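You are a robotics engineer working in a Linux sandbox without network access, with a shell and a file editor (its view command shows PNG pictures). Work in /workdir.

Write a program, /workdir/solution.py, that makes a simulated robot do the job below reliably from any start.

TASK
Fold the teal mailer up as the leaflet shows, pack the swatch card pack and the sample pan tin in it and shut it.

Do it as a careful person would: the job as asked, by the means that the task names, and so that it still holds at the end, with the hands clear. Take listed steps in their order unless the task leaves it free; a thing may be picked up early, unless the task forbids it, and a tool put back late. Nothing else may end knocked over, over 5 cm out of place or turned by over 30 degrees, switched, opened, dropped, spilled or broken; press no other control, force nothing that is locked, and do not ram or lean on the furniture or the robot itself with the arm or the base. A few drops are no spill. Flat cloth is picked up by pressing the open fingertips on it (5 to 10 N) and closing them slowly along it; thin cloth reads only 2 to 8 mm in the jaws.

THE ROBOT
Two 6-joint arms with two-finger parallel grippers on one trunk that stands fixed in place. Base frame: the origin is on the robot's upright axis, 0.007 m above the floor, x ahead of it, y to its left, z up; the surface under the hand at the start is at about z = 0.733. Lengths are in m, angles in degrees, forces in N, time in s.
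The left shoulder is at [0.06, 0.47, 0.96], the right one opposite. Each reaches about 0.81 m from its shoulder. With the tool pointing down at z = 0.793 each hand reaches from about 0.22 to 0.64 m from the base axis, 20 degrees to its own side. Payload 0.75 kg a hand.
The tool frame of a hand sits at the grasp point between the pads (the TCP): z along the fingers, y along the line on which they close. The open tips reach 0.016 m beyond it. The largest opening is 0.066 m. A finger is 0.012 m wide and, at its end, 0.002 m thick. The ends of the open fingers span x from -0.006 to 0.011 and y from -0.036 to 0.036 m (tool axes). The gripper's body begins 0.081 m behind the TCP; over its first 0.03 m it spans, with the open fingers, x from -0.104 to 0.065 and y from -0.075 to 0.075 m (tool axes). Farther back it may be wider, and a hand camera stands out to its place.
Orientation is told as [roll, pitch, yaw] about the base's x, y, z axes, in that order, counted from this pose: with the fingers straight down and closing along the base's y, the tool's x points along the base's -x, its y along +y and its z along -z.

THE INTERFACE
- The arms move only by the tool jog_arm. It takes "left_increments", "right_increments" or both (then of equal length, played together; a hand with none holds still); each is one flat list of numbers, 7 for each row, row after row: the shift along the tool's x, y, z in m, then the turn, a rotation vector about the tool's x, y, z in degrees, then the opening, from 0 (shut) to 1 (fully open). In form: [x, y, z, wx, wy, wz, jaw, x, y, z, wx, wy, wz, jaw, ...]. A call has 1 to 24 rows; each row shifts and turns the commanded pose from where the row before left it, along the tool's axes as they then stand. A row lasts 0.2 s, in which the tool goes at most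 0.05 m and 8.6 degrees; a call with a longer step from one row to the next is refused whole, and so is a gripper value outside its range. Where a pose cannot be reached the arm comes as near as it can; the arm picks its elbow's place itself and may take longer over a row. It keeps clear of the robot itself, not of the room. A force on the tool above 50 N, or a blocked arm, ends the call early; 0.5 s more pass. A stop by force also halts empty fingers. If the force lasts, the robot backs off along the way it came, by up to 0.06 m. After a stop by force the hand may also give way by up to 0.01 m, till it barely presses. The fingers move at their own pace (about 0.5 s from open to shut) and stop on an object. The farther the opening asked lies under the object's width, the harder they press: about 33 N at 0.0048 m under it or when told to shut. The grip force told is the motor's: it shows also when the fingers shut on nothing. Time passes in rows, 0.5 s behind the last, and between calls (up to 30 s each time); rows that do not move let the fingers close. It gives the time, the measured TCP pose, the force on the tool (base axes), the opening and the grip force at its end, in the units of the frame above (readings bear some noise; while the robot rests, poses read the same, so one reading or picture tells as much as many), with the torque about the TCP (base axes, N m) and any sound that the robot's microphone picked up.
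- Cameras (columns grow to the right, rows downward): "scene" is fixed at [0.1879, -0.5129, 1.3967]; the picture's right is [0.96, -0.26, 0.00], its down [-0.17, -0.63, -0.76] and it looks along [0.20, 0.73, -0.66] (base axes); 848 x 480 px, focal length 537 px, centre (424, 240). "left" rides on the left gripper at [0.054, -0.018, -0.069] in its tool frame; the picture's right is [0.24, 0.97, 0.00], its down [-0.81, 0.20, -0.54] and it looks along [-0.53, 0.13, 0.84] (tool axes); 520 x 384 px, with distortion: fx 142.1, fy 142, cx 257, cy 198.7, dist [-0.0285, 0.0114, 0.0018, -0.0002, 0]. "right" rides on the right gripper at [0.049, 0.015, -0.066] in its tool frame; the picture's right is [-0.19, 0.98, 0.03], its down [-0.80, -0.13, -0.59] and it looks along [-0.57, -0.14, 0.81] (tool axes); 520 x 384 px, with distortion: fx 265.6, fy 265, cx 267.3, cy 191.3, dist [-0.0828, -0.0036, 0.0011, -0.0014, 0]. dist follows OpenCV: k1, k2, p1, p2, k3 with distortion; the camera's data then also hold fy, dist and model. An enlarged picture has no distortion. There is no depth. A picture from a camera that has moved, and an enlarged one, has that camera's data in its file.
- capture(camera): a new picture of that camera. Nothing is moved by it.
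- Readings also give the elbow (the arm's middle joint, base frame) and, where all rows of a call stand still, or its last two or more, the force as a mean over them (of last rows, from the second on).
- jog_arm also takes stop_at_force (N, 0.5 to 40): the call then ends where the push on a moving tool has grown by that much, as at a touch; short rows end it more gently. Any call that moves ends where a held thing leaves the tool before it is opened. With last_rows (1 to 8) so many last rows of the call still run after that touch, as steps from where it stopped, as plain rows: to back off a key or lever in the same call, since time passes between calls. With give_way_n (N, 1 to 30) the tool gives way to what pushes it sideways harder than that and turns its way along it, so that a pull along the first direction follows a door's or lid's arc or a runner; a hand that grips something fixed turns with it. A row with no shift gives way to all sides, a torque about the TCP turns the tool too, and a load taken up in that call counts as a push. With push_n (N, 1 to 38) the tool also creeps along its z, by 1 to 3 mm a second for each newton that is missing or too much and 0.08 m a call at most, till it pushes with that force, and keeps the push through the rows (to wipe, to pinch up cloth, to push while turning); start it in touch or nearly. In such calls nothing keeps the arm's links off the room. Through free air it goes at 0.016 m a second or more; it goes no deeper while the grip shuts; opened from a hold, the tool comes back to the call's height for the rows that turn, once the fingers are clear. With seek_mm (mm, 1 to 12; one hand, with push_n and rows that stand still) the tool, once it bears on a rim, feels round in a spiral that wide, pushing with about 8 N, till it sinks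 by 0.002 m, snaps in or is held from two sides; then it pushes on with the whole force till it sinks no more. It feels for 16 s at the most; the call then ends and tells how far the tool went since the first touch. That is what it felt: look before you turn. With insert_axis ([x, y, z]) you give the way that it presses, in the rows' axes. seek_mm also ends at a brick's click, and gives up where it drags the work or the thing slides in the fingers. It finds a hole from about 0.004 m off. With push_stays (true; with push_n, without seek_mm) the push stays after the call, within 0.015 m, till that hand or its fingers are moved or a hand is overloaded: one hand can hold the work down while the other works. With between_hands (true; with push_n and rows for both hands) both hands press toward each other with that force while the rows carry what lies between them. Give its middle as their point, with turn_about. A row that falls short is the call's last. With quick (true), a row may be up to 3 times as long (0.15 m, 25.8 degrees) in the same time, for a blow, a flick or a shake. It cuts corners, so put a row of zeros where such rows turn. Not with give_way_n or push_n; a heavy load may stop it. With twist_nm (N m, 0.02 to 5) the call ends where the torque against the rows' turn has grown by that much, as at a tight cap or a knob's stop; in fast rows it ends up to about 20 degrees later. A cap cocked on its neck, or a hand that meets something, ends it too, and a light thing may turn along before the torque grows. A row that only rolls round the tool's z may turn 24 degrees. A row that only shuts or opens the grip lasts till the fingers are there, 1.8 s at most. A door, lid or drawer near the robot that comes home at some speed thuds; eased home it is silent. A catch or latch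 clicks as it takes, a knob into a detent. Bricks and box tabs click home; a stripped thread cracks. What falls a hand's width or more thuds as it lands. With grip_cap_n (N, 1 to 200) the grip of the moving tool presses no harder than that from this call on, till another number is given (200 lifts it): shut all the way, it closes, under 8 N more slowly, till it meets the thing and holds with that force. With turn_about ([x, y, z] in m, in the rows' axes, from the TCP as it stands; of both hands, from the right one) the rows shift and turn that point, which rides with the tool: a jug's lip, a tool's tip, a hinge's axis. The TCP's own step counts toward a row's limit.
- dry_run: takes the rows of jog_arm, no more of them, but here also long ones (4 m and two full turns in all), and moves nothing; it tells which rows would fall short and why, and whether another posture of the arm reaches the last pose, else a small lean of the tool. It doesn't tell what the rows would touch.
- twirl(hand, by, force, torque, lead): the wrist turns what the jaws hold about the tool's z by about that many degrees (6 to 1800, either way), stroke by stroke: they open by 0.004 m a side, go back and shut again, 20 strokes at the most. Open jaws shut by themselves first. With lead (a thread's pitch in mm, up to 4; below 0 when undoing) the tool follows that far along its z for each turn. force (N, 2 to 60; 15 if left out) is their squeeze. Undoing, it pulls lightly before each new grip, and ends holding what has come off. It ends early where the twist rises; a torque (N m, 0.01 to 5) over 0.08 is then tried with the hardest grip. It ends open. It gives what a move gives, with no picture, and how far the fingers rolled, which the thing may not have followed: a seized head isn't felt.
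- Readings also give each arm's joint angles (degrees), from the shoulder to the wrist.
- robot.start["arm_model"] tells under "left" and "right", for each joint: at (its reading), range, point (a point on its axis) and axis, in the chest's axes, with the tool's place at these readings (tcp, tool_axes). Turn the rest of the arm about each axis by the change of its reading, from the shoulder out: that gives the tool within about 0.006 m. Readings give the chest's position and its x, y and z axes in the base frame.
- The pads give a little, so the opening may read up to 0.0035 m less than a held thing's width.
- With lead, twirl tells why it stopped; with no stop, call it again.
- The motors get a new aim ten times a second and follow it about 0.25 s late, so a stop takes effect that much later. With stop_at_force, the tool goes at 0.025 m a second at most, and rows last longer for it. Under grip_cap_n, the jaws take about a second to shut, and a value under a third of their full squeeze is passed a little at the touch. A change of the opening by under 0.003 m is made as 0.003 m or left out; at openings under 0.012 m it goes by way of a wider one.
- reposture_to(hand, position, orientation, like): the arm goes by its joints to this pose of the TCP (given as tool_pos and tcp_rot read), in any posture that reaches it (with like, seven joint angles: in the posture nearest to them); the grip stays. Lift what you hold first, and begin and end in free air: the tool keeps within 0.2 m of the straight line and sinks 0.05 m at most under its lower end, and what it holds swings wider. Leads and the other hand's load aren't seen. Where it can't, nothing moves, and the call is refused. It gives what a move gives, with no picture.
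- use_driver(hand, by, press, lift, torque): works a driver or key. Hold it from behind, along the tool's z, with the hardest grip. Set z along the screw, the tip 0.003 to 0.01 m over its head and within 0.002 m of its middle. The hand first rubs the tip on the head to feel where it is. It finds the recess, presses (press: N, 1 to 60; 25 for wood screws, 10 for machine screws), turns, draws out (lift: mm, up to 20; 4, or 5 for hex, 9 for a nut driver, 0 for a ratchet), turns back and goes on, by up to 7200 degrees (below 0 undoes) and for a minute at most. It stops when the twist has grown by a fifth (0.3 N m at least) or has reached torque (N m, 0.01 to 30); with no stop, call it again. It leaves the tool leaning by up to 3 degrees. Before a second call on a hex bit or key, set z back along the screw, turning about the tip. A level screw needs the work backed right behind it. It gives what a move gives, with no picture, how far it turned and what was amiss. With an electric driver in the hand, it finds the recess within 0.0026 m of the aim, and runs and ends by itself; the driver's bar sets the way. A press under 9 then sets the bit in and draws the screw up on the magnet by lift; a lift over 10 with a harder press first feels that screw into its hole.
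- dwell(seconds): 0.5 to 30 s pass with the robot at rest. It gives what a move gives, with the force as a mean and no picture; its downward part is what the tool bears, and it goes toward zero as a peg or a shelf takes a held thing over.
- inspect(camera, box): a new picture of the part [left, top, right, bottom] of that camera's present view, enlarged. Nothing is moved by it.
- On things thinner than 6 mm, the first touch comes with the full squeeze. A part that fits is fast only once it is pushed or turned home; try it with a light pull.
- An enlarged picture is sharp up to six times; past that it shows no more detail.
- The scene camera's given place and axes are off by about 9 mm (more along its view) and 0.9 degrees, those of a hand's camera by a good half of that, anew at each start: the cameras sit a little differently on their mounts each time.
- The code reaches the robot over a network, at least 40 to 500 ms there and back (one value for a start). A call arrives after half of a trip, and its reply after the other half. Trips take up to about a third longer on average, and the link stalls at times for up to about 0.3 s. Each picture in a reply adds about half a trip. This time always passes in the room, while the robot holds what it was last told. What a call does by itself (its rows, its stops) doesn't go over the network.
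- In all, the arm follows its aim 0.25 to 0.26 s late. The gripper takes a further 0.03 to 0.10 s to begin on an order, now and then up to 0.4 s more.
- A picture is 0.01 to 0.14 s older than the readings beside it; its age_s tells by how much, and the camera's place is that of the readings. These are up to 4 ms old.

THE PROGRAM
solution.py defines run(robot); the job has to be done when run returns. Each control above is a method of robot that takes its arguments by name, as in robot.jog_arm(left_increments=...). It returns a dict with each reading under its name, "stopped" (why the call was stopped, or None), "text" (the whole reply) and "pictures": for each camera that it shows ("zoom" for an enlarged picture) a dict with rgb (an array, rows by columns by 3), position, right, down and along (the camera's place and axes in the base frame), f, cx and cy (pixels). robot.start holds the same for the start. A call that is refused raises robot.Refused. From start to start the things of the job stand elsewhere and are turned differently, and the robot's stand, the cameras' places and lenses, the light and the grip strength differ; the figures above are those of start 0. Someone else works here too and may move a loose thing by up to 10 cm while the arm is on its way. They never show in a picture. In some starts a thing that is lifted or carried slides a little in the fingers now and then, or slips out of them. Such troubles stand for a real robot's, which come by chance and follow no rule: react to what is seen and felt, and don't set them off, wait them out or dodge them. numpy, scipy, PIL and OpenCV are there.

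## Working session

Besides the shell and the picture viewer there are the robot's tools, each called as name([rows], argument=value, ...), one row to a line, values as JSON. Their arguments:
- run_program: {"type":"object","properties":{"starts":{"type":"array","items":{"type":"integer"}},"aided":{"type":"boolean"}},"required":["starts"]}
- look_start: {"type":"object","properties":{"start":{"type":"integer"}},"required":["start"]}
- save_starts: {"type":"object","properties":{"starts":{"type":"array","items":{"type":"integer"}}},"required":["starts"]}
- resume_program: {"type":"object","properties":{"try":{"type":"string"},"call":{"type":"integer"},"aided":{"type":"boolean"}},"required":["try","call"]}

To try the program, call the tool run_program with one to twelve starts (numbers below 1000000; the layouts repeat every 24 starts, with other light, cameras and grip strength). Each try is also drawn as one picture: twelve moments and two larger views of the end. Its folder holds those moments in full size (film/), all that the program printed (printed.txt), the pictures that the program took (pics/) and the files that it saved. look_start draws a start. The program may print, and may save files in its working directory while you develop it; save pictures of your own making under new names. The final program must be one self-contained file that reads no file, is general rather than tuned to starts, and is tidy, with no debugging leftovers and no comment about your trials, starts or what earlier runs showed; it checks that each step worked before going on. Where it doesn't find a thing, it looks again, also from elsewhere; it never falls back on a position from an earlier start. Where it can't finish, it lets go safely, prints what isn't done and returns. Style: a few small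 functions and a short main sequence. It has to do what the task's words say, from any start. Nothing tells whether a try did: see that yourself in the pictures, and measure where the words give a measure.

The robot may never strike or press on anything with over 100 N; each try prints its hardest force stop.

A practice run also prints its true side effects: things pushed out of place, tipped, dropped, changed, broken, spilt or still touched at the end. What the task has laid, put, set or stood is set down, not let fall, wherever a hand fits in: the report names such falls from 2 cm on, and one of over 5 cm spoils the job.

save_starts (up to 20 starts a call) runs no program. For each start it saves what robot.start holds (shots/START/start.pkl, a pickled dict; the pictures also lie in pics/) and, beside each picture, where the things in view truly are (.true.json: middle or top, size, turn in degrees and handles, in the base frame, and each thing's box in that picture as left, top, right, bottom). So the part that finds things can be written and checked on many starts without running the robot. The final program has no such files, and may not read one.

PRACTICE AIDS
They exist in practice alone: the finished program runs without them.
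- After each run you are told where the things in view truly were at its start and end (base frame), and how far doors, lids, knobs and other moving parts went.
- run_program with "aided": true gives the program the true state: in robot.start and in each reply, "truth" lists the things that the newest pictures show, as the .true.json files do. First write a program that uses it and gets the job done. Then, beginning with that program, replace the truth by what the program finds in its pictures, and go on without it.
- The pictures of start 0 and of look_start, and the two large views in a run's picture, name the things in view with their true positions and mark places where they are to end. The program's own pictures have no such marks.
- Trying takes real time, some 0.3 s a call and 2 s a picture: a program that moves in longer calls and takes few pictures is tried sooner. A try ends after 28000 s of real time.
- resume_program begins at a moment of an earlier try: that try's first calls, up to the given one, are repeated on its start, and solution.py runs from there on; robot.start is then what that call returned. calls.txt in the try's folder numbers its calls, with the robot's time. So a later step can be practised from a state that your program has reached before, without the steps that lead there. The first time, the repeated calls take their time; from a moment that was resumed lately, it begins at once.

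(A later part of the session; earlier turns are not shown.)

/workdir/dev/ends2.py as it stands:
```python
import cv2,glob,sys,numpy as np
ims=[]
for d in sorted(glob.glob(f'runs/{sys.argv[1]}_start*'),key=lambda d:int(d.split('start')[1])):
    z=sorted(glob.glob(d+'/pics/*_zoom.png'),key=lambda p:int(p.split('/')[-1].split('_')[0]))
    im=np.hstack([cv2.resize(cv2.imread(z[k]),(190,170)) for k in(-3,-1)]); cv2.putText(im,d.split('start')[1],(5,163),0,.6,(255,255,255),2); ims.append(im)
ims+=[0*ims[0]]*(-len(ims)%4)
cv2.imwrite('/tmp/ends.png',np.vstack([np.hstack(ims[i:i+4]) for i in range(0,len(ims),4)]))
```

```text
truly, at the start (base frame, m): teal mailer middle [0.418, 0.159, 0.744], turned -21.0 degrees; swatch card pack middle [0.398, -0.148, 0.751], turned -90.0 degrees; teal mailer inside top [0.419, 0.163, 0.745], turned -21.0 degrees; sample pan tin middle [0.311, 0.341, 0.751], turned 154.0 degrees; teal mailer left back ear middle [0.351, 0.27, 0.744], turned to 0.0 degrees (shut 90.0, open 0.0); teal mailer left lid wing middle [0.389, 0.342, 0.744], turned to 0.0 degrees (shut 90.0, open 0.0); teal mailer left outer wall middle [0.313, 0.2, 0.744], turned to -0.0 degrees (shut 90.0, open 0.0); teal mailer left wall top middle [0.283, 0.212, 0.744], turned to -0.0 degrees (shut 90.0, open 0.0); teal mailer left inner wall middle [0.254, 0.223, 0.744], turned to -0.0 degrees (shut 90.0, open 0.0); teal mailer back wall middle [0.447, 0.234, 0.744], turned to -0.0 degrees (shut 90.0, open 0.0); teal mailer lid middle [0.476, 0.308, 0.744], turned to -0.0 degrees (shut 90.0, open 0.0); teal mailer tuck flap middle [0.503, 0.377, 0.744], turned to -0.0 degrees (shut 90.0, open 0.0); teal mailer left front ear middle [0.294, 0.123, 0.744], turned to -0.0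 degrees (shut 90.0, open 0.0); teal mailer front wall middle [0.389, 0.084, 0.744], turned to 0.0 degrees (shut 90.0, open 0.0); teal mailer right lid wing middle [0.563, 0.274, 0.744], turned to 0.0 degrees (shut 90.0, open 0.0); teal mailer right back ear middle [0.542, 0.195, 0.744], turned to 0.0 degrees (shut 90.0, open 0.0)
truly, at the end (base frame, m): teal mailer middle [0.386, 0.008, 0.744], turned -88.0 degrees; swatch card pack middle [0.39, 0.036, 0.754], turned -180.0 degrees; sample pan tin middle [0.388, -0.026, 0.754], turned 0.0 degrees; teal mailer left wall top middle [0.384, 0.088, 0.802], turned to 90.0 degrees (shut 90.0, open 0.0); teal mailer left outer wall middle [0.384, 0.091, 0.773], turned to 89.5 degrees (shut 90.0, open 0.0); teal mailer left inner wall middle [0.384, 0.084, 0.774], turned to 89.3 degrees (shut 90.0, open 0.0); teal mailer right wall top middle [0.389, -0.072, 0.802], turned to 91.8 degrees (shut 90.0, open 0.0); teal mailer right outer wall middle [0.389, -0.076, 0.773], turned to 89.5 degrees (shut 90.0, open 0.0); teal mailer right inner wall middle [0.388, -0.069, 0.773], turned to 87.5 degrees (shut 90.0, open 0.0); teal mailer right lid wing middle [0.389, -0.065, 0.778], turned to 88.9 degrees (shut 90.0, open 0.0)
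truly, parts that move: teal mailer left back ear turns from 90 (shut) to 0 (open) degrees: 0 at the start, -15.4 to 139.4 on the way, 89.4 at the end; teal mailer left lid wing turns from 90 (shut) to 0 (open) degrees: 0 at the start, -1.4 to 148.4 on the way, 88.9 at the end; teal mailer left outer wall turns from 90 (shut) to 0 (open) degrees: -0 at the start, -0 to 90.5 on the way, 89.5 at the end; teal mailer left wall top turns from 90 (shut) to 0 (open) degrees: -0 at the start, -0 to 98 on the way, 90 at the end; teal mailer left inner wall turns from 90 (shut) to 0 (open) degrees: -0 at the start, -0.1 to 110.8 on the way, 89.3 at the end; teal mailer back wall turns from 90 (shut) to 0 (open) degrees: -0 at the start, -0.5 to 91.3 on the way, 91.2 at the end; teal mailer lid turns from 90 (shut) to 0 (open) degrees: -0 at the start, -0.2 to 91.5 on the way, 91.5 at the end; teal mailer tuck flap turns from 90 (shut) to 0 (open) degrees: -0 at the start, -0 to 112.7 on the way, 88 at the end

start 955206: the program ran to its end; ended at 2398 s after 743 calls; force stops 0; side effects: none; picture: runs/106_start955206/film.png
truly, at the start (base frame, m): teal mailer middle [0.421, 0.002, 0.74], turned -146.0 degrees; swatch card pack middle [0.386, -0.286, 0.747], turned 35.0 degrees; teal mailer inside top [0.423, -0.001, 0.742], turned -146.0 degrees; sample pan tin middle [0.584, 0.253, 0.748], turned 148.0 degrees; teal mailer right back ear middle [0.379, -0.121, 0.74], turned to 0.0 degrees (shut 90.0, open 0.0); teal mailer right lid wing middle [0.432, -0.183, 0.74], turned to 0.0 degrees (shut 90.0, open 0.0); teal mailer right outer wall middle [0.327, -0.06, 0.74], turned to -0.0 degrees (shut 90.0, open 0.0); teal mailer right wall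 top middle [0.3, -0.078, 0.74], turned to -0.0 degrees (shut 90.0, open 0.0); teal mailer right inner wall middle [0.274, -0.096, 0.74], turned to -0.0 degrees (shut 90.0, open 0.0); teal mailer back wall middle [0.466, -0.065, 0.74], turned to -0.0 degrees (shut 90.0, open 0.0); teal mailer lid middle [0.509, -0.131, 0.74], turned to -0.0 degrees (shut 90.0, open 0.0); teal mailer tuck flap middle [0.551, -0.193, 0.74], turned to -0.0 degrees (shut 90.0, open 0.0); teal mailer right front ear middle [0.292, 0.011, 0.74], turned to -0.0 degrees (shut 90.0, open 0.0); teal mailer front wall middle [0.376, 0.069, 0.74], turned to 0.0 degrees (shut 90.0, open 0.0); teal mailer left lid wing middle [0.587, -0.079, 0.74], turned to 0.0 degrees (shut 90.0, open 0.0); teal mailer left back ear middle [0.55, -0.007, 0.74], turned to 0.0 degrees (shut 90.0, open 0.0)
truly, at the end (base frame, m): teal mailer middle [0.387, -0.003, 0.74], turned -88.0 degrees; swatch card pack middle [0.392, 0.031, 0.75], turned -179.0 degrees; teal mailer inside top [0.391, -0.003, 0.742], turned -88.0 degrees; sample pan tin middle [0.391, -0.035, 0.751], turned -178.0 degrees; teal mailer right wall top middle [0.389, -0.084, 0.798], turned to 92.3 degrees (shut 90.0, open 0.0); teal mailer left wall top middle [0.385, 0.077, 0.798], turned to 93.9 degrees (shut 90.0, open 0.0); teal mailer right front ear middle [0.36, -0.084, 0.768], turned to 89.4 degrees (shut 90.0, open 0.0); teal mailer right outer wall middle [0.39, -0.087, 0.77], turned to 89.5 degrees (shut 90.0, open 0.0); teal mailer left outer wall middle [0.385, 0.08, 0.77], turned to 89.5 degrees (shut 90.0, open 0.0); teal mailer right inner wall middle [0.389, -0.08, 0.77], turned to 87.0 degrees (shut 90.0, open 0.0); teal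 mailer right lid wing middle [0.39, -0.076, 0.775], turned to 89.1 degrees (shut 90.0, open 0.0); teal mailer left inner wall middle [0.385, 0.073, 0.77], turned to 85.3 degrees (shut 90.0, open 0.0)
truly, parts that move: teal mailer right back ear turns from 90 (shut) to 0 (open) degrees: 0 at the start, -20.6 to 142.5 on the way, 89.4 at the end; teal mailer right lid wing turns from 90 (shut) to 0 (open) degrees: 0 at the start, 0 to 150.1 on the way, 89.1 at the end; teal mailer right outer wall turns from 90 (shut) to 0 (open) degrees: -0 at the start, -0.1 to 90.5 on the way, 89.5 at the end; teal mailer right wall top turns from 90 (shut) to 0 (open) degrees: -0 at the start, -0 to 94.4 on the way, 92.3 at the end; teal mailer right inner wall turns from 90 (shut) to 0 (open) degrees: -0 at the start, -0 to 109.4 on the way, 87 at the end; teal mailer back wall turns from 90 (shut) to 0 (open) degrees: -0 at the start, -0 to 91.3 on the way, 91.2 at the end; teal mailer lid turns from 90 (shut) to 0 (open) degrees: -0 at the start, -3.6 to 91.4 on the way, 91.4 at the end; teal mailer tuck flap turns from 90 (shut) to 0 (open) degrees: -0 at the start, -0 to 111.4 on the way, 88.1 at the end

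start 960009: the program ran to its end; ended at 2015 s after 686 calls; force stops 0; side effects: none; picture: runs/106_start960009/film.png
truly, at the start (base frame, m): teal mailer middle [0.313, 0.028, 0.74], turned -107.0 degrees; swatch card pack middle [0.209, -0.367, 0.747], turned 87.0 degrees; teal mailer inside top [0.317, 0.027, 0.742], turned -107.0 degrees; sample pan tin middle [0.442, 0.247, 0.749], turned -177.0 degrees; teal mailer left front ear middle [0.267, 0.149, 0.74], turned to -0.0 degrees (shut 90.0, open 0.0); teal mailer front wall middle [0.236, 0.051, 0.74], turned to 0.0 degrees (shut 90.0, open 0.0); teal mailer left outer wall middle [0.345, 0.136, 0.74], turned to -0.0 degrees (shut 90.0, open 0.0); teal mailer right back ear middle [0.359, -0.093, 0.74], turned to 0.0 degrees (shut 90.0, open 0.0); teal mailer right inner wall middle [0.262, -0.141, 0.74], turned to -0.0 degrees (shut 90.0, open 0.0); teal mailer left wall top middle [0.354, 0.167, 0.74], turned to -0.0 degrees (shut 90.0, open 0.0); teal mailer right lid wing middle [0.439, -0.107, 0.74], turned to 0.0 degrees (shut 90.0, open 0.0); teal mailer right wall top middle [0.271, -0.111, 0.74], turned to -0.0 degrees (shut 90.0, open 0.0); teal mailer left inner wall middle [0.364, 0.197, 0.74], turned to -0.0 degrees (shut 90.0, open 0.0); teal mailer right outer wall middle [0.28, -0.08, 0.74], turned to -0.0 degrees (shut 90.0, open 0.0); teal mailer left back ear middle [0.418, 0.103, 0.74], turned to 0.0 degrees (shut 90.0, open 0.0); teal mailer back wall middle [0.39, 0.005, 0.74], turned to -0.0 degrees (shut 90.0, open 0.0)
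truly, at the end (base frame, m): teal mailer middle [0.389, 0.003, 0.74], turned -89.0 degrees; swatch card pack middle [0.25, -0.369, 0.747], turned 87.0 degrees; teal mailer inside top [0.393, 0.003, 0.742], turned -89.0 degrees; sample pan tin middle [0.471, 0.326, 0.749], turned -90.0 degrees; teal mailer left lid wing middle [0.44, 0.096, 0.849], turned to -0.0 degrees (shut 90.0, open 0.0); teal mailer right lid wing middle [0.442, -0.09, 0.849], turned to 0.8 degrees (shut 90.0, open 0.0); teal mailer left wall top middle [0.388, 0.083, 0.798], turned to 93.9 degrees (shut 90.0, open 0.0); teal mailer right wall top middle [0.39, -0.077, 0.798], turned to 94.0 degrees (shut 90.0, open 0.0); teal mailer left front ear middle [0.359, 0.082, 0.768], turned to 89.4 degrees (shut 90.0, open 0.0); teal mailer left outer wall middle [0.388, 0.086, 0.77], turned to 89.5 degrees (shut 90.0, open 0.0); teal mailer right front ear middle [0.361, -0.078, 0.768], turned to 89.4 degrees (shut 90.0, open 0.0); teal mailer left inner wall middle [0.388, 0.079, 0.77], turned to 85.4 degrees (shut 90.0, open 0.0); teal mailer right outer wall middle [0.39, -0.081, 0.77], turned to 89.5 degrees (shut 90.0, open 0.0); teal mailer left back ear middle [0.418, 0.083, 0.768], turned to 89.4 degrees (shut 90.0, open 0.0); teal mailer right inner wall middle [0.39, -0.074, 0.77], turned to 85.3 degrees (shut 90.0, open 0.0); teal mailer tuck flap middle [0.442, 0.003, 0.924], turned to -0.0 degrees (shut 90.0, open 0.0)
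truly, parts that move: teal mailer left front ear turns from 90 (shut) to 0 (open) degrees: -0 at the start, -20.5 to 149.7 on the way, 89.4 at the end; teal mailer front wall turns from 90 (shut) to 0 (open) degrees: 0 at the start, 0 to 144.1 on the way, 89.1 at the end; teal mailer left outer wall turns from 90 (shut) to 0 (open) degrees: -0 at the start, -0.1 to 90.5 on the way, 89.5 at the end; teal mailer right back ear turns from 90 (shut) to 0 (open) degrees: 0 at the start, -21.1 to 145.1 on the way, 89.4 at the end; teal mailer right inner wall turns from 90 (shut) to 0 (open) degrees: -0 at the start, -0 to 109.7 on the way, 85.3 at the end; teal mailer left wall top turns from 90 (shut) to 0 (open) degrees: -0 at the start, -0 to 98.1 on the way, 93.9 at the end; teal mailer right lid wing turns from 90 (shut) to 0 (open) degrees: 0 at the start, 0 to 1 on the way, 0.8 at the end; teal mailer right wall top turns from 90 (shut) to 0 (open) degrees: -0 at the start, -0 to 96.9 on the way, 94 at the end
Stopped: a pose was out of reach. Not done: pack, crease lid, shut.

start 964811: the program ran to its end; ended at 2456 s after 811 calls; force stops 0; side effects: none; picture: runs/106_start964811/film.png
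truly, at the start (base frame, m): teal mailer middle [0.347, 0.007, 0.736], turned -50.0 degrees; swatch card pack middle [0.304, -0.307, 0.743], turned 139.0 degrees; teal mailer inside top [0.35, 0.01, 0.738], turned -50.0 degrees; sample pan tin middle [0.467, 0.321, 0.743], turned 150.0 degrees; teal mailer left lid wing middle [0.409, 0.182, 0.736], turned to 0.0 degrees (shut 90.0, open 0.0); teal mailer left back ear middle [0.341, 0.136, 0.736], turned to 0.0 degrees (shut 90.0, open 0.0); teal mailer lid middle [0.469, 0.11, 0.736], turned to -0.0 degrees (shut 90.0, open 0.0); teal mailer back wall middle [0.409, 0.059, 0.736], turned to -0.0 degrees (shut 90.0, open 0.0); teal mailer left outer wall middle [0.274, 0.093, 0.736], turned to -0.0 degrees (shut 90.0, open 0.0); teal mailer left wall top middle [0.253, 0.118, 0.736], turned to -0.0 degrees (shut 90.0, open 0.0); teal mailer tuck flap middle [0.526, 0.159, 0.736], turned to -0.0 degrees (shut 90.0, open 0.0); teal mailer left inner wall middle [0.233, 0.142, 0.736], turned to -0.0 degrees (shut 90.0, open 0.0); teal mailer right lid wing middle [0.529, 0.04, 0.736], turned to 0.0 degrees (shut 90.0, open 0.0); teal mailer front wall middle [0.286, -0.045, 0.736], turned to 0.0 degrees (shut 90.0, open 0.0); teal mailer left front ear middle [0.22, 0.034, 0.736], turned to -0.0 degrees (shut 90.0, open 0.0); teal mailer right back ear middle [0.474, -0.02, 0.736], turned to 0.0 degrees (shut 90.0, open 0.0)
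truly, at the end (base frame, m): teal mailer middle [0.403, -0.002, 0.736], turned -89.0 degrees; swatch card pack middle [0.406, 0.037, 0.747], turned -1.0 degrees; teal mailer inside top [0.407, -0.002, 0.738], turned -89.0 degrees; sample pan tin middle [0.403, -0.028, 0.746], turned 0.0 degrees; teal mailer left wall top middle [0.402, 0.078, 0.794], turned to 90.6 degrees (shut 90.0, open 0.0); teal mailer right wall top middle [0.404, -0.082, 0.794], turned to 93.8 degrees (shut 90.0, open 0.0); teal mailer left outer wall middle [0.402, 0.082, 0.766], turned to 89.5 degrees (shut 90.0, open 0.0); teal mailer right outer wall middle [0.404, -0.085, 0.766], turned to 89.5 degrees (shut 90.0, open 0.0); teal mailer left inner wall middle [0.402, 0.075, 0.766], turned to 88.7 degrees (shut 90.0, open 0.0); teal mailer right inner wall middle [0.404, -0.078, 0.766], turned to 85.4 degrees (shut 90.0, open 0.0); teal mailer right lid wing middle [0.405, -0.074, 0.771], turned to 89.8 degrees (shut 90.0, open 0.0)
truly, parts that move: teal mailer left lid wing turns from 90 (shut) to 0 (open) degrees: 0 at the start, 0 to 150.9 on the way, 90.2 at the end; teal mailer left back ear turns from 90 (shut) to 0 (open) degrees: 0 at the start, -16.3 to 137.9 on the way, 89.4 at the end; teal mailer lid turns from 90 (shut) to 0 (open) degrees: -0 at the start, -2 to 91.5 on the way, 91.5 at the end; teal mailer back wall turns from 90 (shut) to 0 (open) degrees: -0 at the start, -0 to 91.3 on the way, 91.2 at the end; teal mailer left outer wall turns from 90 (shut) to 0 (open) degrees: -0 at the start, -0 to 90.5 on the way, 89.5 at the end; teal mailer left wall top turns from 90 (shut) to 0 (open) degrees: -0 at the start, -0.1 to 98.1 on the way, 90.6 at the end; teal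 mailer tuck flap turns from 90 (shut) to 0 (open) degrees: -0 at the start, -0 to 111.5 on the way, 88 at the end; teal mailer left inner wall turns from 90 (shut) to 0 (open) degrees: -0 at the start, -0.1 to 110.5 on the way, 88.7 at the end

start 969612: the program ran to its end; ended at 2393 s after 830 calls; force stops 0; side effects: none; picture: runs/106_start969612/film.png
truly, at the start (base frame, m): teal mailer middle [0.404, -0.061, 0.743], turned -32.0 degrees; swatch card pack middle [0.39, -0.317, 0.749], turned 164.0 degrees; teal mailer inside top [0.406, -0.057, 0.744], turned -32.0 degrees; sample pan tin middle [0.368, 0.288, 0.75], turned -149.0 degrees; teal mailer left lid wing middle [0.41, 0.124, 0.743], turned to 0.0 degrees (shut 90.0, open 0.0); teal mailer left back ear middle [0.359, 0.06, 0.743], turned to 0.0 degrees (shut 90.0, open 0.0); teal mailer front wall middle [0.361, -0.129, 0.743], turned to 0.0 degrees (shut 90.0, open 0.0); teal mailer left front ear middle [0.275, -0.074, 0.743], turned to -0.0 degrees (shut 90.0, open 0.0); teal mailer left inner wall middle [0.255, 0.033, 0.743], turned to -0.0 degrees (shut 90.0, open 0.0); teal mailer left wall top middle [0.281, 0.016, 0.743], turned to -0.0 degrees (shut 90.0, open 0.0); teal mailer left outer wall middle [0.309, -0.001, 0.743], turned to -0.0 degrees (shut 90.0, open 0.0); teal mailer right front ear middle [0.449, -0.182, 0.743], turned to -0.0 degrees (shut 90.0, open 0.0); teal mailer lid middle [0.489, 0.074, 0.743], turned to -0.0 degrees (shut 90.0, open 0.0); teal mailer back wall middle [0.447, 0.007, 0.743], turned to -0.0 degrees (shut 90.0, open 0.0); teal mailer tuck flap middle [0.529, 0.138, 0.743], turned to -0.0 degrees (shut 90.0, open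 0.0); teal mailer right outer wall middle [0.499, -0.121, 0.743], turned to -0.0 degrees (shut 90.0, open 0.0)
truly, at the end (base frame, m): teal mailer middle [0.389, -0.005, 0.743], turned -89.0 degrees; swatch card pack middle [0.391, 0.027, 0.752], turned -1.0 degrees; teal mailer inside top [0.393, -0.005, 0.744], turned -89.0 degrees; sample pan tin middle [0.398, -0.038, 0.753], turned 1.0 degrees; teal mailer right wall top middle [0.391, -0.085, 0.801], turned to 93.6 degrees (shut 90.0, open 0.0); teal mailer left wall top middle [0.387, 0.075, 0.801], turned to 90.2 degrees (shut 90.0, open 0.0); teal mailer right front ear middle [0.361, -0.086, 0.771], turned to 89.4 degrees (shut 90.0, open 0.0); teal mailer right outer wall middle [0.391, -0.089, 0.772], turned to 89.5 degrees (shut 90.0, open 0.0); teal mailer right inner wall middle [0.391, -0.081, 0.772], turned to 85.6 degrees (shut 90.0, open 0.0); teal mailer right lid wing middle [0.392, -0.077, 0.777], turned to 89.9 degrees (shut 90.0, open 0.0); teal mailer left outer wall middle [0.387, 0.079, 0.772], turned to 89.5 degrees (shut 90.0, open 0.0); teal mailer left inner wall middle [0.387, 0.071, 0.773], turned to 89.1 degrees (shut 90.0, open 0.0)
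truly, parts that move: teal mailer left lid wing turns from 90 (shut) to 0 (open) degrees: 0 at the start, 0 to 150 on the way, 89.7 at the end; teal mailer left back ear turns from 90 (shut) to 0 (open) degrees: 0 at the start, -21.2 to 139.1 on the way, 89.4 at the end; teal mailer front wall turns from 90 (shut) to 0 (open) degrees: 0 at the start, 0 to 144.5 on the way, 89.3 at the end; teal mailer left front ear turns from 90 (shut) to 0 (open) degrees: -0 at the start, -21.3 to 146.9 on the way, 89.4 at the end; teal mailer left inner wall turns from 90 (shut) to 0 (open) degrees: -0 at the start, -0.1 to 110.4 on the way, 89.1 at the end; teal mailer left wall top turns from 90 (shut) to 0 (open) degrees: -0 at the start, -0.1 to 93.9 on the way, 90.2 at the end; teal mailer left outer wall turns from 90 (shut) to 0 (open) degrees: -0 at the start, -0 to 90.5 on the way, 89.5 at the end; teal mailer right front ear turns from 90 (shut) to 0 (open) degrees: -0 at the start, -22.6 to 147.8 on the way, 89.4 at the end

start 974413: the program ran to its end; ended at 2768 s after 806 calls; force stops 0; side effects: none; picture: runs/106_start974413/film.png
truly, at the start (base frame, m): teal mailer middle [0.416, -0.055, 0.75], turned 125.0 degrees; swatch card pack middle [0.423, -0.324, 0.758], turned 131.0 degrees; teal mailer inside top [0.413, -0.057, 0.752], turned 125.0 degrees; sample pan tin middle [0.407, 0.246, 0.758], turned 146.0 degrees; teal mailer right inner wall middle [0.314, 0.089, 0.75], turned to -0.0 degrees (shut 90.0, open 0.0); teal mailer right wall top middle [0.332, 0.063, 0.75], turned to -0.0 degrees (shut 90.0, open 0.0); teal mailer right outer wall middle [0.351, 0.037, 0.75], turned to -0.0 degrees (shut 90.0, open 0.0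); teal mailer right front ear middle [0.422, 0.074, 0.75], turned to -0.0 degrees (shut 90.0, open 0.0); teal mailer right back ear middle [0.292, -0.017, 0.75], turned to 0.0 degrees (shut 90.0, open 0.0); teal mailer front wall middle [0.482, -0.009, 0.75], turned to 0.0 degrees (shut 90.0, open 0.0); teal mailer right lid wing middle [0.232, -0.071, 0.75], turned to 0.0 degrees (shut 90.0, open 0.0); teal mailer back wall middle [0.35, -0.101, 0.75], turned to -0.0 degrees (shut 90.0, open 0.0); teal mailer lid middle [0.286, -0.147, 0.75], turned to -0.0 degrees (shut 90.0, open 0.0); teal mailer left lid wing middle [0.339, -0.223, 0.75], turned to 0.0 degrees (shut 90.0, open 0.0); teal mailer tuck flap middle [0.224, -0.19, 0.75], turned to -0.0 degrees (shut 90.0, open 0.0); teal mailer left back ear middle [0.411, -0.184, 0.75], turned to 0.0 degrees (shut 90.0, open 0.0)
truly, at the end (base frame, m): teal mailer middle [0.38, 0.005, 0.75], turned -87.0 degrees; teal mailer inside top [0.384, 0.005, 0.752], turned -87.0 degrees; sample pan tin middle [0.391, -0.027, 0.761], turned 1.0 degrees; teal mailer left wall top middle [0.376, 0.085, 0.808], turned to 90.8 degrees (shut 90.0, open 0.0); teal mailer right wall top middle [0.384, -0.076, 0.808], turned to 90.9 degrees (shut 90.0, open 0.0); teal mailer left outer wall middle [0.376, 0.088, 0.78], turned to 89.5 degrees (shut 90.0, open 0.0); teal mailer left inner wall middle [0.376, 0.081, 0.78], turned to 88.4 degrees (shut 90.0, open 0.0); teal mailer left lid wing middle [0.378, 0.077, 0.785], turned to 89.5 degrees (shut 90.0, open 0.0); teal mailer right outer wall middle [0.384, -0.079, 0.78], turned to 89.5 degrees (shut 90.0, open 0.0); teal mailer right inner wall middle [0.384, -0.072, 0.78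], turned to 88.3 degrees (shut 90.0, open 0.0); teal mailer right lid wing middle [0.385, -0.068, 0.785], turned to 89.1 degrees (shut 90.0, open 0.0)
truly, parts that move: teal mailer right inner wall turns from 90 (shut) to 0 (open) degrees: -0 at the start, -0 to 110.5 on the way, 88.3 at the end; teal mailer right wall top turns from 90 (shut) to 0 (open) degrees: -0 at the start, -0 to 95 on the way, 90.9 at the end; teal mailer right outer wall turns from 90 (shut) to 0 (open) degrees: -0 at the start, -3.9 to 90.8 on the way, 89.5 at the end; teal mailer right front ear turns from 90 (shut) to 0 (open) degrees: -0 at the start, -20.9 to 147.9 on the way, 89.4 at the end; teal mailer right back ear turns from 90 (shut) to 0 (open) degrees: 0 at the start, -20.7 to 145.2 on the way, 89.4 at the end; teal mailer front wall turns from 90 (shut) to 0 (open) degrees: 0 at the start, 0 to 144 on the way, 89.4 at the end; teal mailer right lid wing turns from 90 (shut) to 0 (open) degrees: 0 at the start, 0 to 149.3 on the way, 89.1 at the end; teal mailer back wall turns from 90 (shut) to 0 (open) degrees: -0 at the start, -0 to 91.3 on the way, 91.1 at the end

start 979215: the program ran to its end; ended at 2250 s after 715 calls; force stops 0; side effects: none; picture: runs/106_start979215/film.png
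truly, at the start (base frame, m): teal mailer middle [0.45, 0.2, 0.738], turned 157.0 degrees; swatch card pack middle [0.374, -0.191, 0.745], turned 132.0 degrees; teal mailer inside top [0.448, 0.196, 0.739], turned 157.0 degrees; sample pan tin middle [0.543, 0.359, 0.745], turned 69.0 degrees; teal mailer tuck flap middle [0.359, -0.017, 0.738], turned to -0.0 degrees (shut 90.0, open 0.0); teal mailer lid middle [0.388, 0.053, 0.738], turned to -0.0 degrees (shut 90.0, open 0.0); teal mailer right lid wing middle [0.302, 0.089, 0.738], turned to 0.0 degrees (shut 90.0, open 0.0); teal mailer left lid wing middle [0.473, 0.016, 0.738], turned to 0.0 degrees (shut 90.0, open 0.0); teal mailer back wall middle [0.418, 0.125, 0.738], turned to -0.0 degrees (shut 90.0, open 0.0); teal mailer right back ear middle [0.325, 0.167, 0.738], turned to 0.0 degrees (shut 90.0, open 0.0); teal mailer left back ear middle [0.513, 0.087, 0.738], turned to 0.0 degrees (shut 90.0, open 0.0); teal mailer right front ear middle [0.386, 0.312, 0.738], turned to -0.0 degrees (shut 90.0, open 0.0); teal mailer front wall middle [0.481, 0.273, 0.738], turned to 0.0 degrees (shut 90.0, open 0.0); teal mailer right outer wall middle [0.346, 0.243, 0.738], turned to -0.0 degrees (shut 90.0, open 0.0); teal mailer right wall top middle [0.316, 0.256, 0.738], turned to -0.0 degrees (shut 90.0, open 0.0); teal mailer right inner wall middle [0.287, 0.268, 0.738], turned to -0.0 degrees (shut 90.0, open 0.0)
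truly, at the end (base frame, m): teal mailer middle [0.379, 0.014, 0.738], turned -86.0 degrees; swatch card pack middle [0.383, 0.045, 0.748], turned -178.0 degrees; teal mailer inside top [0.383, 0.014, 0.739], turned -86.0 degrees; sample pan tin middle [0.385, -0.02, 0.748], turned 3.0 degrees; teal mailer left wall top middle [0.374, 0.094, 0.796], turned to 89.7 degrees (shut 90.0, open 0.0); teal mailer left outer wall middle [0.374, 0.097, 0.767], turned to 89.5 degrees (shut 90.0, open 0.0); teal mailer left inner wall middle [0.374, 0.09, 0.768], turned to 89.6 degrees (shut 90.0, open 0.0); teal mailer left lid wing middle [0.375, 0.086, 0.773], turned to 88.9 degrees (shut 90.0, open 0.0); teal mailer right wall top middle [0.384, -0.066, 0.796], turned to 93.6 degrees (shut 90.0, open 0.0); teal mailer right front ear middle [0.355, -0.068, 0.766], turned to 89.4 degrees (shut 90.0, open 0.0); teal mailer right outer wall middle [0.384, -0.07, 0.767], turned to 89.5 degrees (shut 90.0, open 0.0); teal mailer right inner wall middle [0.384, -0.063, 0.767], turned to 85.7 degrees (shut 90.0, open 0.0); teal mailer right lid wing middle [0.385, -0.059, 0.773], turned to 88.9 degrees (shut 90.0, open 0.0)
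truly, parts that move: teal mailer tuck flap turns from 90 (shut) to 0 (open) degrees: -0 at the start, -0 to 115.8 on the way, 88 at the end; teal mailer lid turns from 90 (shut) to 0 (open) degrees: -0 at the start, -2.4 to 91.5 on the way, 91.5 at the end; teal mailer right lid wing turns from 90 (shut) to 0 (open) degrees: 0 at the start, 0 to 148.8 on the way, 88.9 at the end; teal mailer left lid wing turns from 90 (shut) to 0 (open) degrees: 0 at the start, 0 to 149.1 on the way, 88.9 at the end; teal mailer back wall turns from 90 (shut) to 0 (open) degrees: -0 at the start, -0.8 to 91.3 on the way, 91.2 at the end; teal mailer right back ear turns from 90 (shut) to 0 (open) degrees: 0 at the start, -17 to 145.3 on the way, 89.4 at the end; teal mailer left back ear turns from 90 (shut) to 0 (open) degrees: 0 at the start, -16.1 to 136.9 on the way, 89.4 at the end; teal mailer right front ear turns from 90 (shut) to 0 (open) degrees: -0 at the start, -17.2 to 149.2 on the way, 89.4 at the end

start 984017: the program ran to its end; ended at 2457 s after 761 calls; force stops 0; side effects: none; picture: runs/106_start984017/film.png
truly, at the start (base frame, m): teal mailer middle [0.454, -0.091, 0.738], turned -4.0 degrees; swatch card pack middle [0.304, -0.348, 0.745], turned 139.0 degrees; teal mailer inside top [0.454, -0.087, 0.74], turned -4.0 degrees; sample pan tin middle [0.338, 0.183, 0.745], turned -141.0 degrees; teal mailer front wall middle [0.448, -0.171, 0.738], turned to 0.0 degrees (shut 90.0, open 0.0); teal mailer right front ear middle [0.55, -0.177, 0.738], turned to -0.0 degrees (shut 90.0, open 0.0); teal mailer left back ear middle [0.357, -0.005, 0.738], turned to 0.0 degrees (shut 90.0, open 0.0); teal mailer left lid wing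 middle [0.372, 0.075, 0.738], turned to 0.0 degrees (shut 90.0, open 0.0); teal mailer left front ear middle [0.346, -0.162, 0.738], turned to -0.0 degrees (shut 90.0, open 0.0); teal mailer left inner wall middle [0.278, -0.078, 0.738], turned to -0.0 degrees (shut 90.0, open 0.0); teal mailer left wall top middle [0.309, -0.08, 0.738], turned to -0.0 degrees (shut 90.0, open 0.0); teal mailer left outer wall middle [0.341, -0.083, 0.738], turned to -0.0 degrees (shut 90.0, open 0.0); teal mailer right outer wall middle [0.566, -0.099, 0.738], turned to -0.0 degrees (shut 90.0, open 0.0); teal mailer right wall top middle [0.598, -0.101, 0.738], turned to -0.0 degrees (shut 90.0, open 0.0); teal mailer back wall middle [0.459, -0.01, 0.738], turned to -0.0 degrees (shut 90.0, open 0.0); teal mailer lid middle [0.465, 0.068, 0.738], turned to -0.0 degrees (shut 90.0, open 0.0)
truly, at the end (base frame, m): teal mailer middle [0.378, 0.001, 0.738], turned -88.0 degrees; swatch card pack middle [0.381, 0.031, 0.748], turned 2.0 degrees; teal mailer inside top [0.382, 0.001, 0.74], turned -88.0 degrees; sample pan tin middle [0.387, -0.032, 0.748], turned 2.0 degrees; teal mailer left wall top middle [0.375, 0.081, 0.796], turned to 93.9 degrees (shut 90.0, open 0.0); teal mailer right wall top middle [0.382, -0.079, 0.796], turned to 93.7 degrees (shut 90.0, open 0.0); teal mailer left outer wall middle [0.375, 0.084, 0.767], turned to 89.5 degrees (shut 90.0, open 0.0); teal mailer left inner wall middle [0.375, 0.077, 0.768], turned to 85.4 degrees (shut 90.0, open 0.0); teal mailer right front ear middle [0.352, -0.081, 0.766], turned to 89.4 degrees (shut 90.0, open 0.0); teal mailer right outer wall middle [0.382, -0.083, 0.767], turned to 89.5 degrees (shut 90.0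, open 0.0); teal mailer right inner wall middle [0.382, -0.076, 0.768], turned to 85.5 degrees (shut 90.0, open 0.0); teal mailer right lid wing middle [0.383, -0.072, 0.773], turned to 89.0 degrees (shut 90.0, open 0.0)
truly, parts that move: teal mailer front wall turns from 90 (shut) to 0 (open) degrees: 0 at the start, 0 to 144.5 on the way, 89.3 at the end; teal mailer right front ear turns from 90 (shut) to 0 (open) degrees: -0 at the start, -22.5 to 147.9 on the way, 89.4 at the end; teal mailer left back ear turns from 90 (shut) to 0 (open) degrees: 0 at the start, -19.4 to 135.3 on the way, 89.4 at the end; teal mailer left lid wing turns from 90 (shut) to 0 (open) degrees: 0 at the start, 0 to 150.1 on the way, 89.4 at the end; teal mailer left front ear turns from 90 (shut) to 0 (open) degrees: -0 at the start, -21.2 to 149.9 on the way, 89.4 at the end; teal mailer left inner wall turns from 90 (shut) to 0 (open) degrees: -0 at the start, -0.1 to 110.4 on the way, 85.4 at the end; teal mailer left wall top turns from 90 (shut) to 0 (open) degrees: -0 at the start, -0 to 99 on the way, 93.9 at the end; teal mailer left outer wall turns from 90 (shut) to 0 (open) degrees: -0 at the start, -0.1 to 90.5 on the way, 89.5 at the end

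start 988822: the program ran to its end; ended at 2447 s after 705 calls; force stops 0; side effects: none; picture: runs/106_start988822/film.png
truly, at the start (base frame, m): teal mailer middle [0.37, -0.116, 0.744], turned -130.0 degrees; swatch card pack middle [0.356, -0.379, 0.752], turned -155.0 degrees; teal mailer inside top [0.373, -0.119, 0.745], turned -130.0 degrees; sample pan tin middle [0.35, 0.231, 0.752], turned 51.0 degrees; teal mailer right back ear middle [0.364, -0.246, 0.744], turned to 0.0 degrees (shut 90.0, open 0.0); teal mailer right lid wing middle [0.431, -0.291, 0.744], turned to 0.0 degrees (shut 90.0, open 0.0); teal mailer right inner wall middle [0.256, -0.251, 0.744], turned to -0.0 degrees (shut 90.0, open 0.0); teal mailer right wall top middle [0.276, -0.227, 0.744], turned to -0.0 degrees (shut 90.0, open 0.0); teal mailer left front ear middle [0.375, 0.013, 0.744], turned to -0.0 degrees (shut 90.0, open 0.0); teal mailer right outer wall middle [0.297, -0.202, 0.744], turned to -0.0 degrees (shut 90.0, open 0.0); teal mailer front wall middle [0.308, -0.065, 0.744], turned to 0.0 degrees (shut 90.0, open 0.0); teal mailer lid middle [0.491, -0.22, 0.744], turned to -0.0 degrees (shut 90.0, open 0.0); teal mailer left outer wall middle [0.442, -0.031, 0.744], turned to -0.0 degrees (shut 90.0, open 0.0); teal mailer back wall middle [0.431, -0.169, 0.744], turned to -0.0 degrees (shut 90.0, open 0.0); teal mailer left wall top middle [0.463, -0.006, 0.744], turned to -0.0 degrees (shut 90.0, open 0.0); teal mailer left inner wall middle [0.484, 0.018, 0.744], turned to -0.0 degrees (shut 90.0, open 0.0)
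truly, at the end (base frame, m): teal mailer middle [0.37, 0.004, 0.744], turned -88.0 degrees; swatch card pack middle [0.373, 0.038, 0.755], turned -1.0 degrees; sample pan tin middle [0.375, -0.026, 0.755], turned -178.0 degrees; teal mailer left wall top middle [0.367, 0.084, 0.802], turned to 93.9 degrees (shut 90.0, open 0.0); teal mailer right wall top middle [0.373, -0.076, 0.802], turned to 93.7 degrees (shut 90.0, open 0.0); teal mailer left outer wall middle [0.367, 0.087, 0.773], turned to 89.5 degrees (shut 90.0, open 0.0); teal mailer left inner wall middle [0.368, 0.08, 0.773], turned to 85.4 degrees (shut 90.0, open 0.0); teal mailer left lid wing middle [0.369, 0.076, 0.779], turned to 89.2 degrees (shut 90.0, open 0.0); teal mailer right front ear middle [0.343, -0.077, 0.772], turned to 89.4 degrees (shut 90.0, open 0.0); teal mailer right outer wall middle [0.373, -0.08, 0.773], turned to 89.5 degrees (shut 90.0, open 0.0); teal mailer right inner wall middle [0.372, -0.073, 0.773], turned to 85.6 degrees (shut 90.0, open 0.0); teal mailer right lid wing middle [0.373, -0.068, 0.779], turned to 89.6 degrees (shut 90.0, open 0.0)
truly, parts that move: teal mailer right back ear turns from 90 (shut) to 0 (open) degrees: 0 at the start, -22.1 to 144.7 on the way, 89.4 at the end; teal mailer right lid wing turns from 90 (shut) to 0 (open) degrees: 0 at the start, 0 to 150.9 on the way, 89.6 at the end; teal mailer right inner wall turns from 90 (shut) to 0 (open) degrees: -0 at the start, -0 to 110.2 on the way, 85.6 at the end; teal mailer right wall top turns from 90 (shut) to 0 (open) degrees: -0 at the start, -0 to 96.7 on the way, 93.7 at the end; teal mailer left front ear turns from 90 (shut) to 0 (open) degrees: -0 at the start, -21.8 to 148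 on the way, 89.4 at the end; teal mailer right outer wall turns from 90 (shut) to 0 (open) degrees: -0 at the start, -0.1 to 90.5 on the way, 89.5 at the end; teal mailer front wall turns from 90 (shut) to 0 (open) degrees: 0 at the start, -0.1 to 144.7 on the way, 89.3 at the end; teal mailer lid turns from 90 (shut) to 0 (open) degrees: -0 at the start, -3.7 to 91.5 on the way, 91.5 at the end
```

```bash
cd /workdir && ls && cmp solution.py final_105.py && wc -l solution.py && cat src/i_items.py
```

```text
__pycache__
cand_088.py
cand_091.py
dev
final.sh
final_078.py
final_091.py
final_100.py
final_105.py
lg
lx
mk.sh
pics
runs
shots
solution.py
src
src_073
src_091
src_100
src_105
st
start0
view
1652 solution.py
# ---------------------------------------------------------------- the things to pack

CLASP = tip([0, 2, 5], rot(17 * X) @ tool(-Z, X))  # the hand round a thing's long sides, in the thing's frame


def room(s, T, mailer, jaw=OPEN):
    """How much a hand has to spare on its way down to a pose, at the robot and at these points of the mailer."""
    def spare(T):
        points = carry(inv(T), mailer)[:, None]
        return min(slack(s, T, jaw), np.maximum(boxes[:, 0] - points, points - boxes[:, 1]).max(2).min())

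    boxes = hand_boxes(jaw)[0][2:]
    return min(spare(pose(z * Z) @ T) for z in (0, 35, 70))


def best_clasp(place, mailer):
    """(room, side, pose) of the best way to take a thing that lies at this pose."""
    options = [(s, place @ laid(0, 0, turn, 0) @ CLASP) for s in (1, -1) for turn in (0, 180)]
    return max(((room(s, T, mailer), s, T) for s, T in options), key=lambda option: option[0])


def push(job, item):
    """Pushes a thing that can't be taken where it lies toward the middle of the nearer arm's reach."""
    def stroke(heading, tilt, turn, gap):
        frame = laid(x, y, heading, job.frame[2, 3])
        behind = abs(frame[:3, 0] @ item.pose[:3, :2]) @ [0.34, 0.5] * item.length
        ends = [frame @ tip([along - behind, 0, 19], rot(tilt * Y) @ rot(turn * Z) @ DOWN) for along in (-gap, 45)]
        return min(gap / 2 - 2, *(room(s, T, mailer, 0) for T in ends)) - tilt / 10, *ends

    rig, mailer, (x, y, _) = job.rig, mailer_of(job), place_of(item.pose)
    s = 1 if y < 0 else -1
    headings = atan2(-330 * s - y, 400 - x) + np.array([0, 15, -15, 30, -30, 45, -45])
    options = product(headings, (0, 15, 26, 36, 44), (90, -90), (14, 9, 6, 4, 2, 0, -4))
    _, first, last = max((stroke(*option) for option in options), key=lambda way: way[0])
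    rig.travel(s, pose(30 * Z) @ first @ pose(-50 * Z), 0, parked(s))
    rig.settle(s, pose(14 * Z) @ first)
    rig.touch(s, first, 1.5)
    way = (last - first)[:3, 3]
    rig.move({s: [pose(offset) @ rig.arms[s].aim for offset in (way, 0.85 * way + 4 * Z, way + 50 * Z)]}, step=5)


def mailer_of(job):
    return cloud(job.frame, job.angles)


def pick(job, item):
    """Lifts a thing by its long sides. Gives the hand's side, or None if it has to be looked for anew."""
    rig = job.rig
    spare, s, T = best_clasp(item.pose, mailer_of(job))
    if spare < 0:
        return push(job, item)
    rig.travel(s, pose(70 * Z) @ T, OPEN, parked(s))
    rig.settle(s, pose(35 * Z) @ T)
    seen = fit_item(rig.look(s), [place_of(item.pose)], job.frame[2, 3])
    if seen.match > 0.45 and norm(seen.pose - item.pose) < 12:
        T = job.origin = seen.pose @ inv(item.pose) @ T
        rig.move({s: [pose(20 * Z) @ T, T]}, step=5)
        job.grip(s, 0, grip_cap_n=14)
        if not 34 < job.grip(s, 0) < 58:
            job.grip(s, OPEN, grip_cap_n=200)
    rig.move({s: pose(42 * Z) @ T}, step=8)
    return s if holds_item(job, s) else None


def holds_item(job, s):
    return job.rig.arms[s].jaw == 0 and job.rig.arms[s].width > 34


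def set_down(job, s, T, clear):
    job.rig.move({s: [pose(-Z) @ T] * 2}, step=5)
    job.grip(s, job.rig.arms[s].width + 10)
    job.rig.move({s: clear}, step=8, grip_cap_n=200)


def put_in(job, s, packed):
    """Sets the thing in a hand down in the mailer, beside those at these x. The hand leans away from the side wall."""
    half, end = job.rig.arms[s].width / 2 + 0.5, -s * np.sign(packed[0]) if packed else -1
    T = pose([end * (57 - half), 3, CARD + half * sin(12)], rot(-12 * end * Y)) @ CLASP
    up = np.array([-12 * end, 0, 64])
    job.shift(s, 45 * Z, step=12)
    job.rig.travel(s, job.world(s, pose([100, -12, 85]) @ T)[0], 0, job.world(s, pose([270, -20, 100]) @ T)[0])
    job.go(s, pose(up + [0, -12, 12]) @ T, step=12)
    job.settle(s, pose(up) @ T)
    if holds_item(job, s):
        set_down(job, s, *job.world(s, [T, pose(1.25 * up - 8 * Y) @ T]))
    job.shift(s, [30, -9, 10], [190, -9, 30])


def look_for_items(job):
    for offset in (0, 70, -60, 150):
        views = job.look_round(offset=offset)
        if len(job.items) == 2:
            return views
    raise Trouble("one of the things to pack wasn't found")


def pack_items(job):
    """Packs things till both are seen to lie in the mailer."""
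    for _ in range(8):
        look_for_items(job)
        places = [place_of(inv(job.frame) @ item.pose) for item in job.items]
        outside = [item for item, (x, y, _) in zip(job.items, places) if abs(x) > 80 or abs(y) > 50]
        if not outside:
            return True
        job.look(1)
        job.rig.travel(1, parked(1), OPEN)
        if s := pick(job, max(outside, key=lambda item: item.length)):
            put_in(job, s, [x for x, y, _ in places if abs(x) <= 80 and abs(y) <= 50])
    return False
```

```bash
cd /workdir && python dev/ends2.py 106 2>&1 | head -20; ls runs 2>/dev/null | tail -5; ls -d */ | head -30
```

```text
106_start969612
106_start974413
106_start979215
106_start984017
106_start988822
__pycache__/
dev/
pics/
runs/
shots/
src/
src_073/
src_091/
src_100/
src_105/
start0/
view/
```

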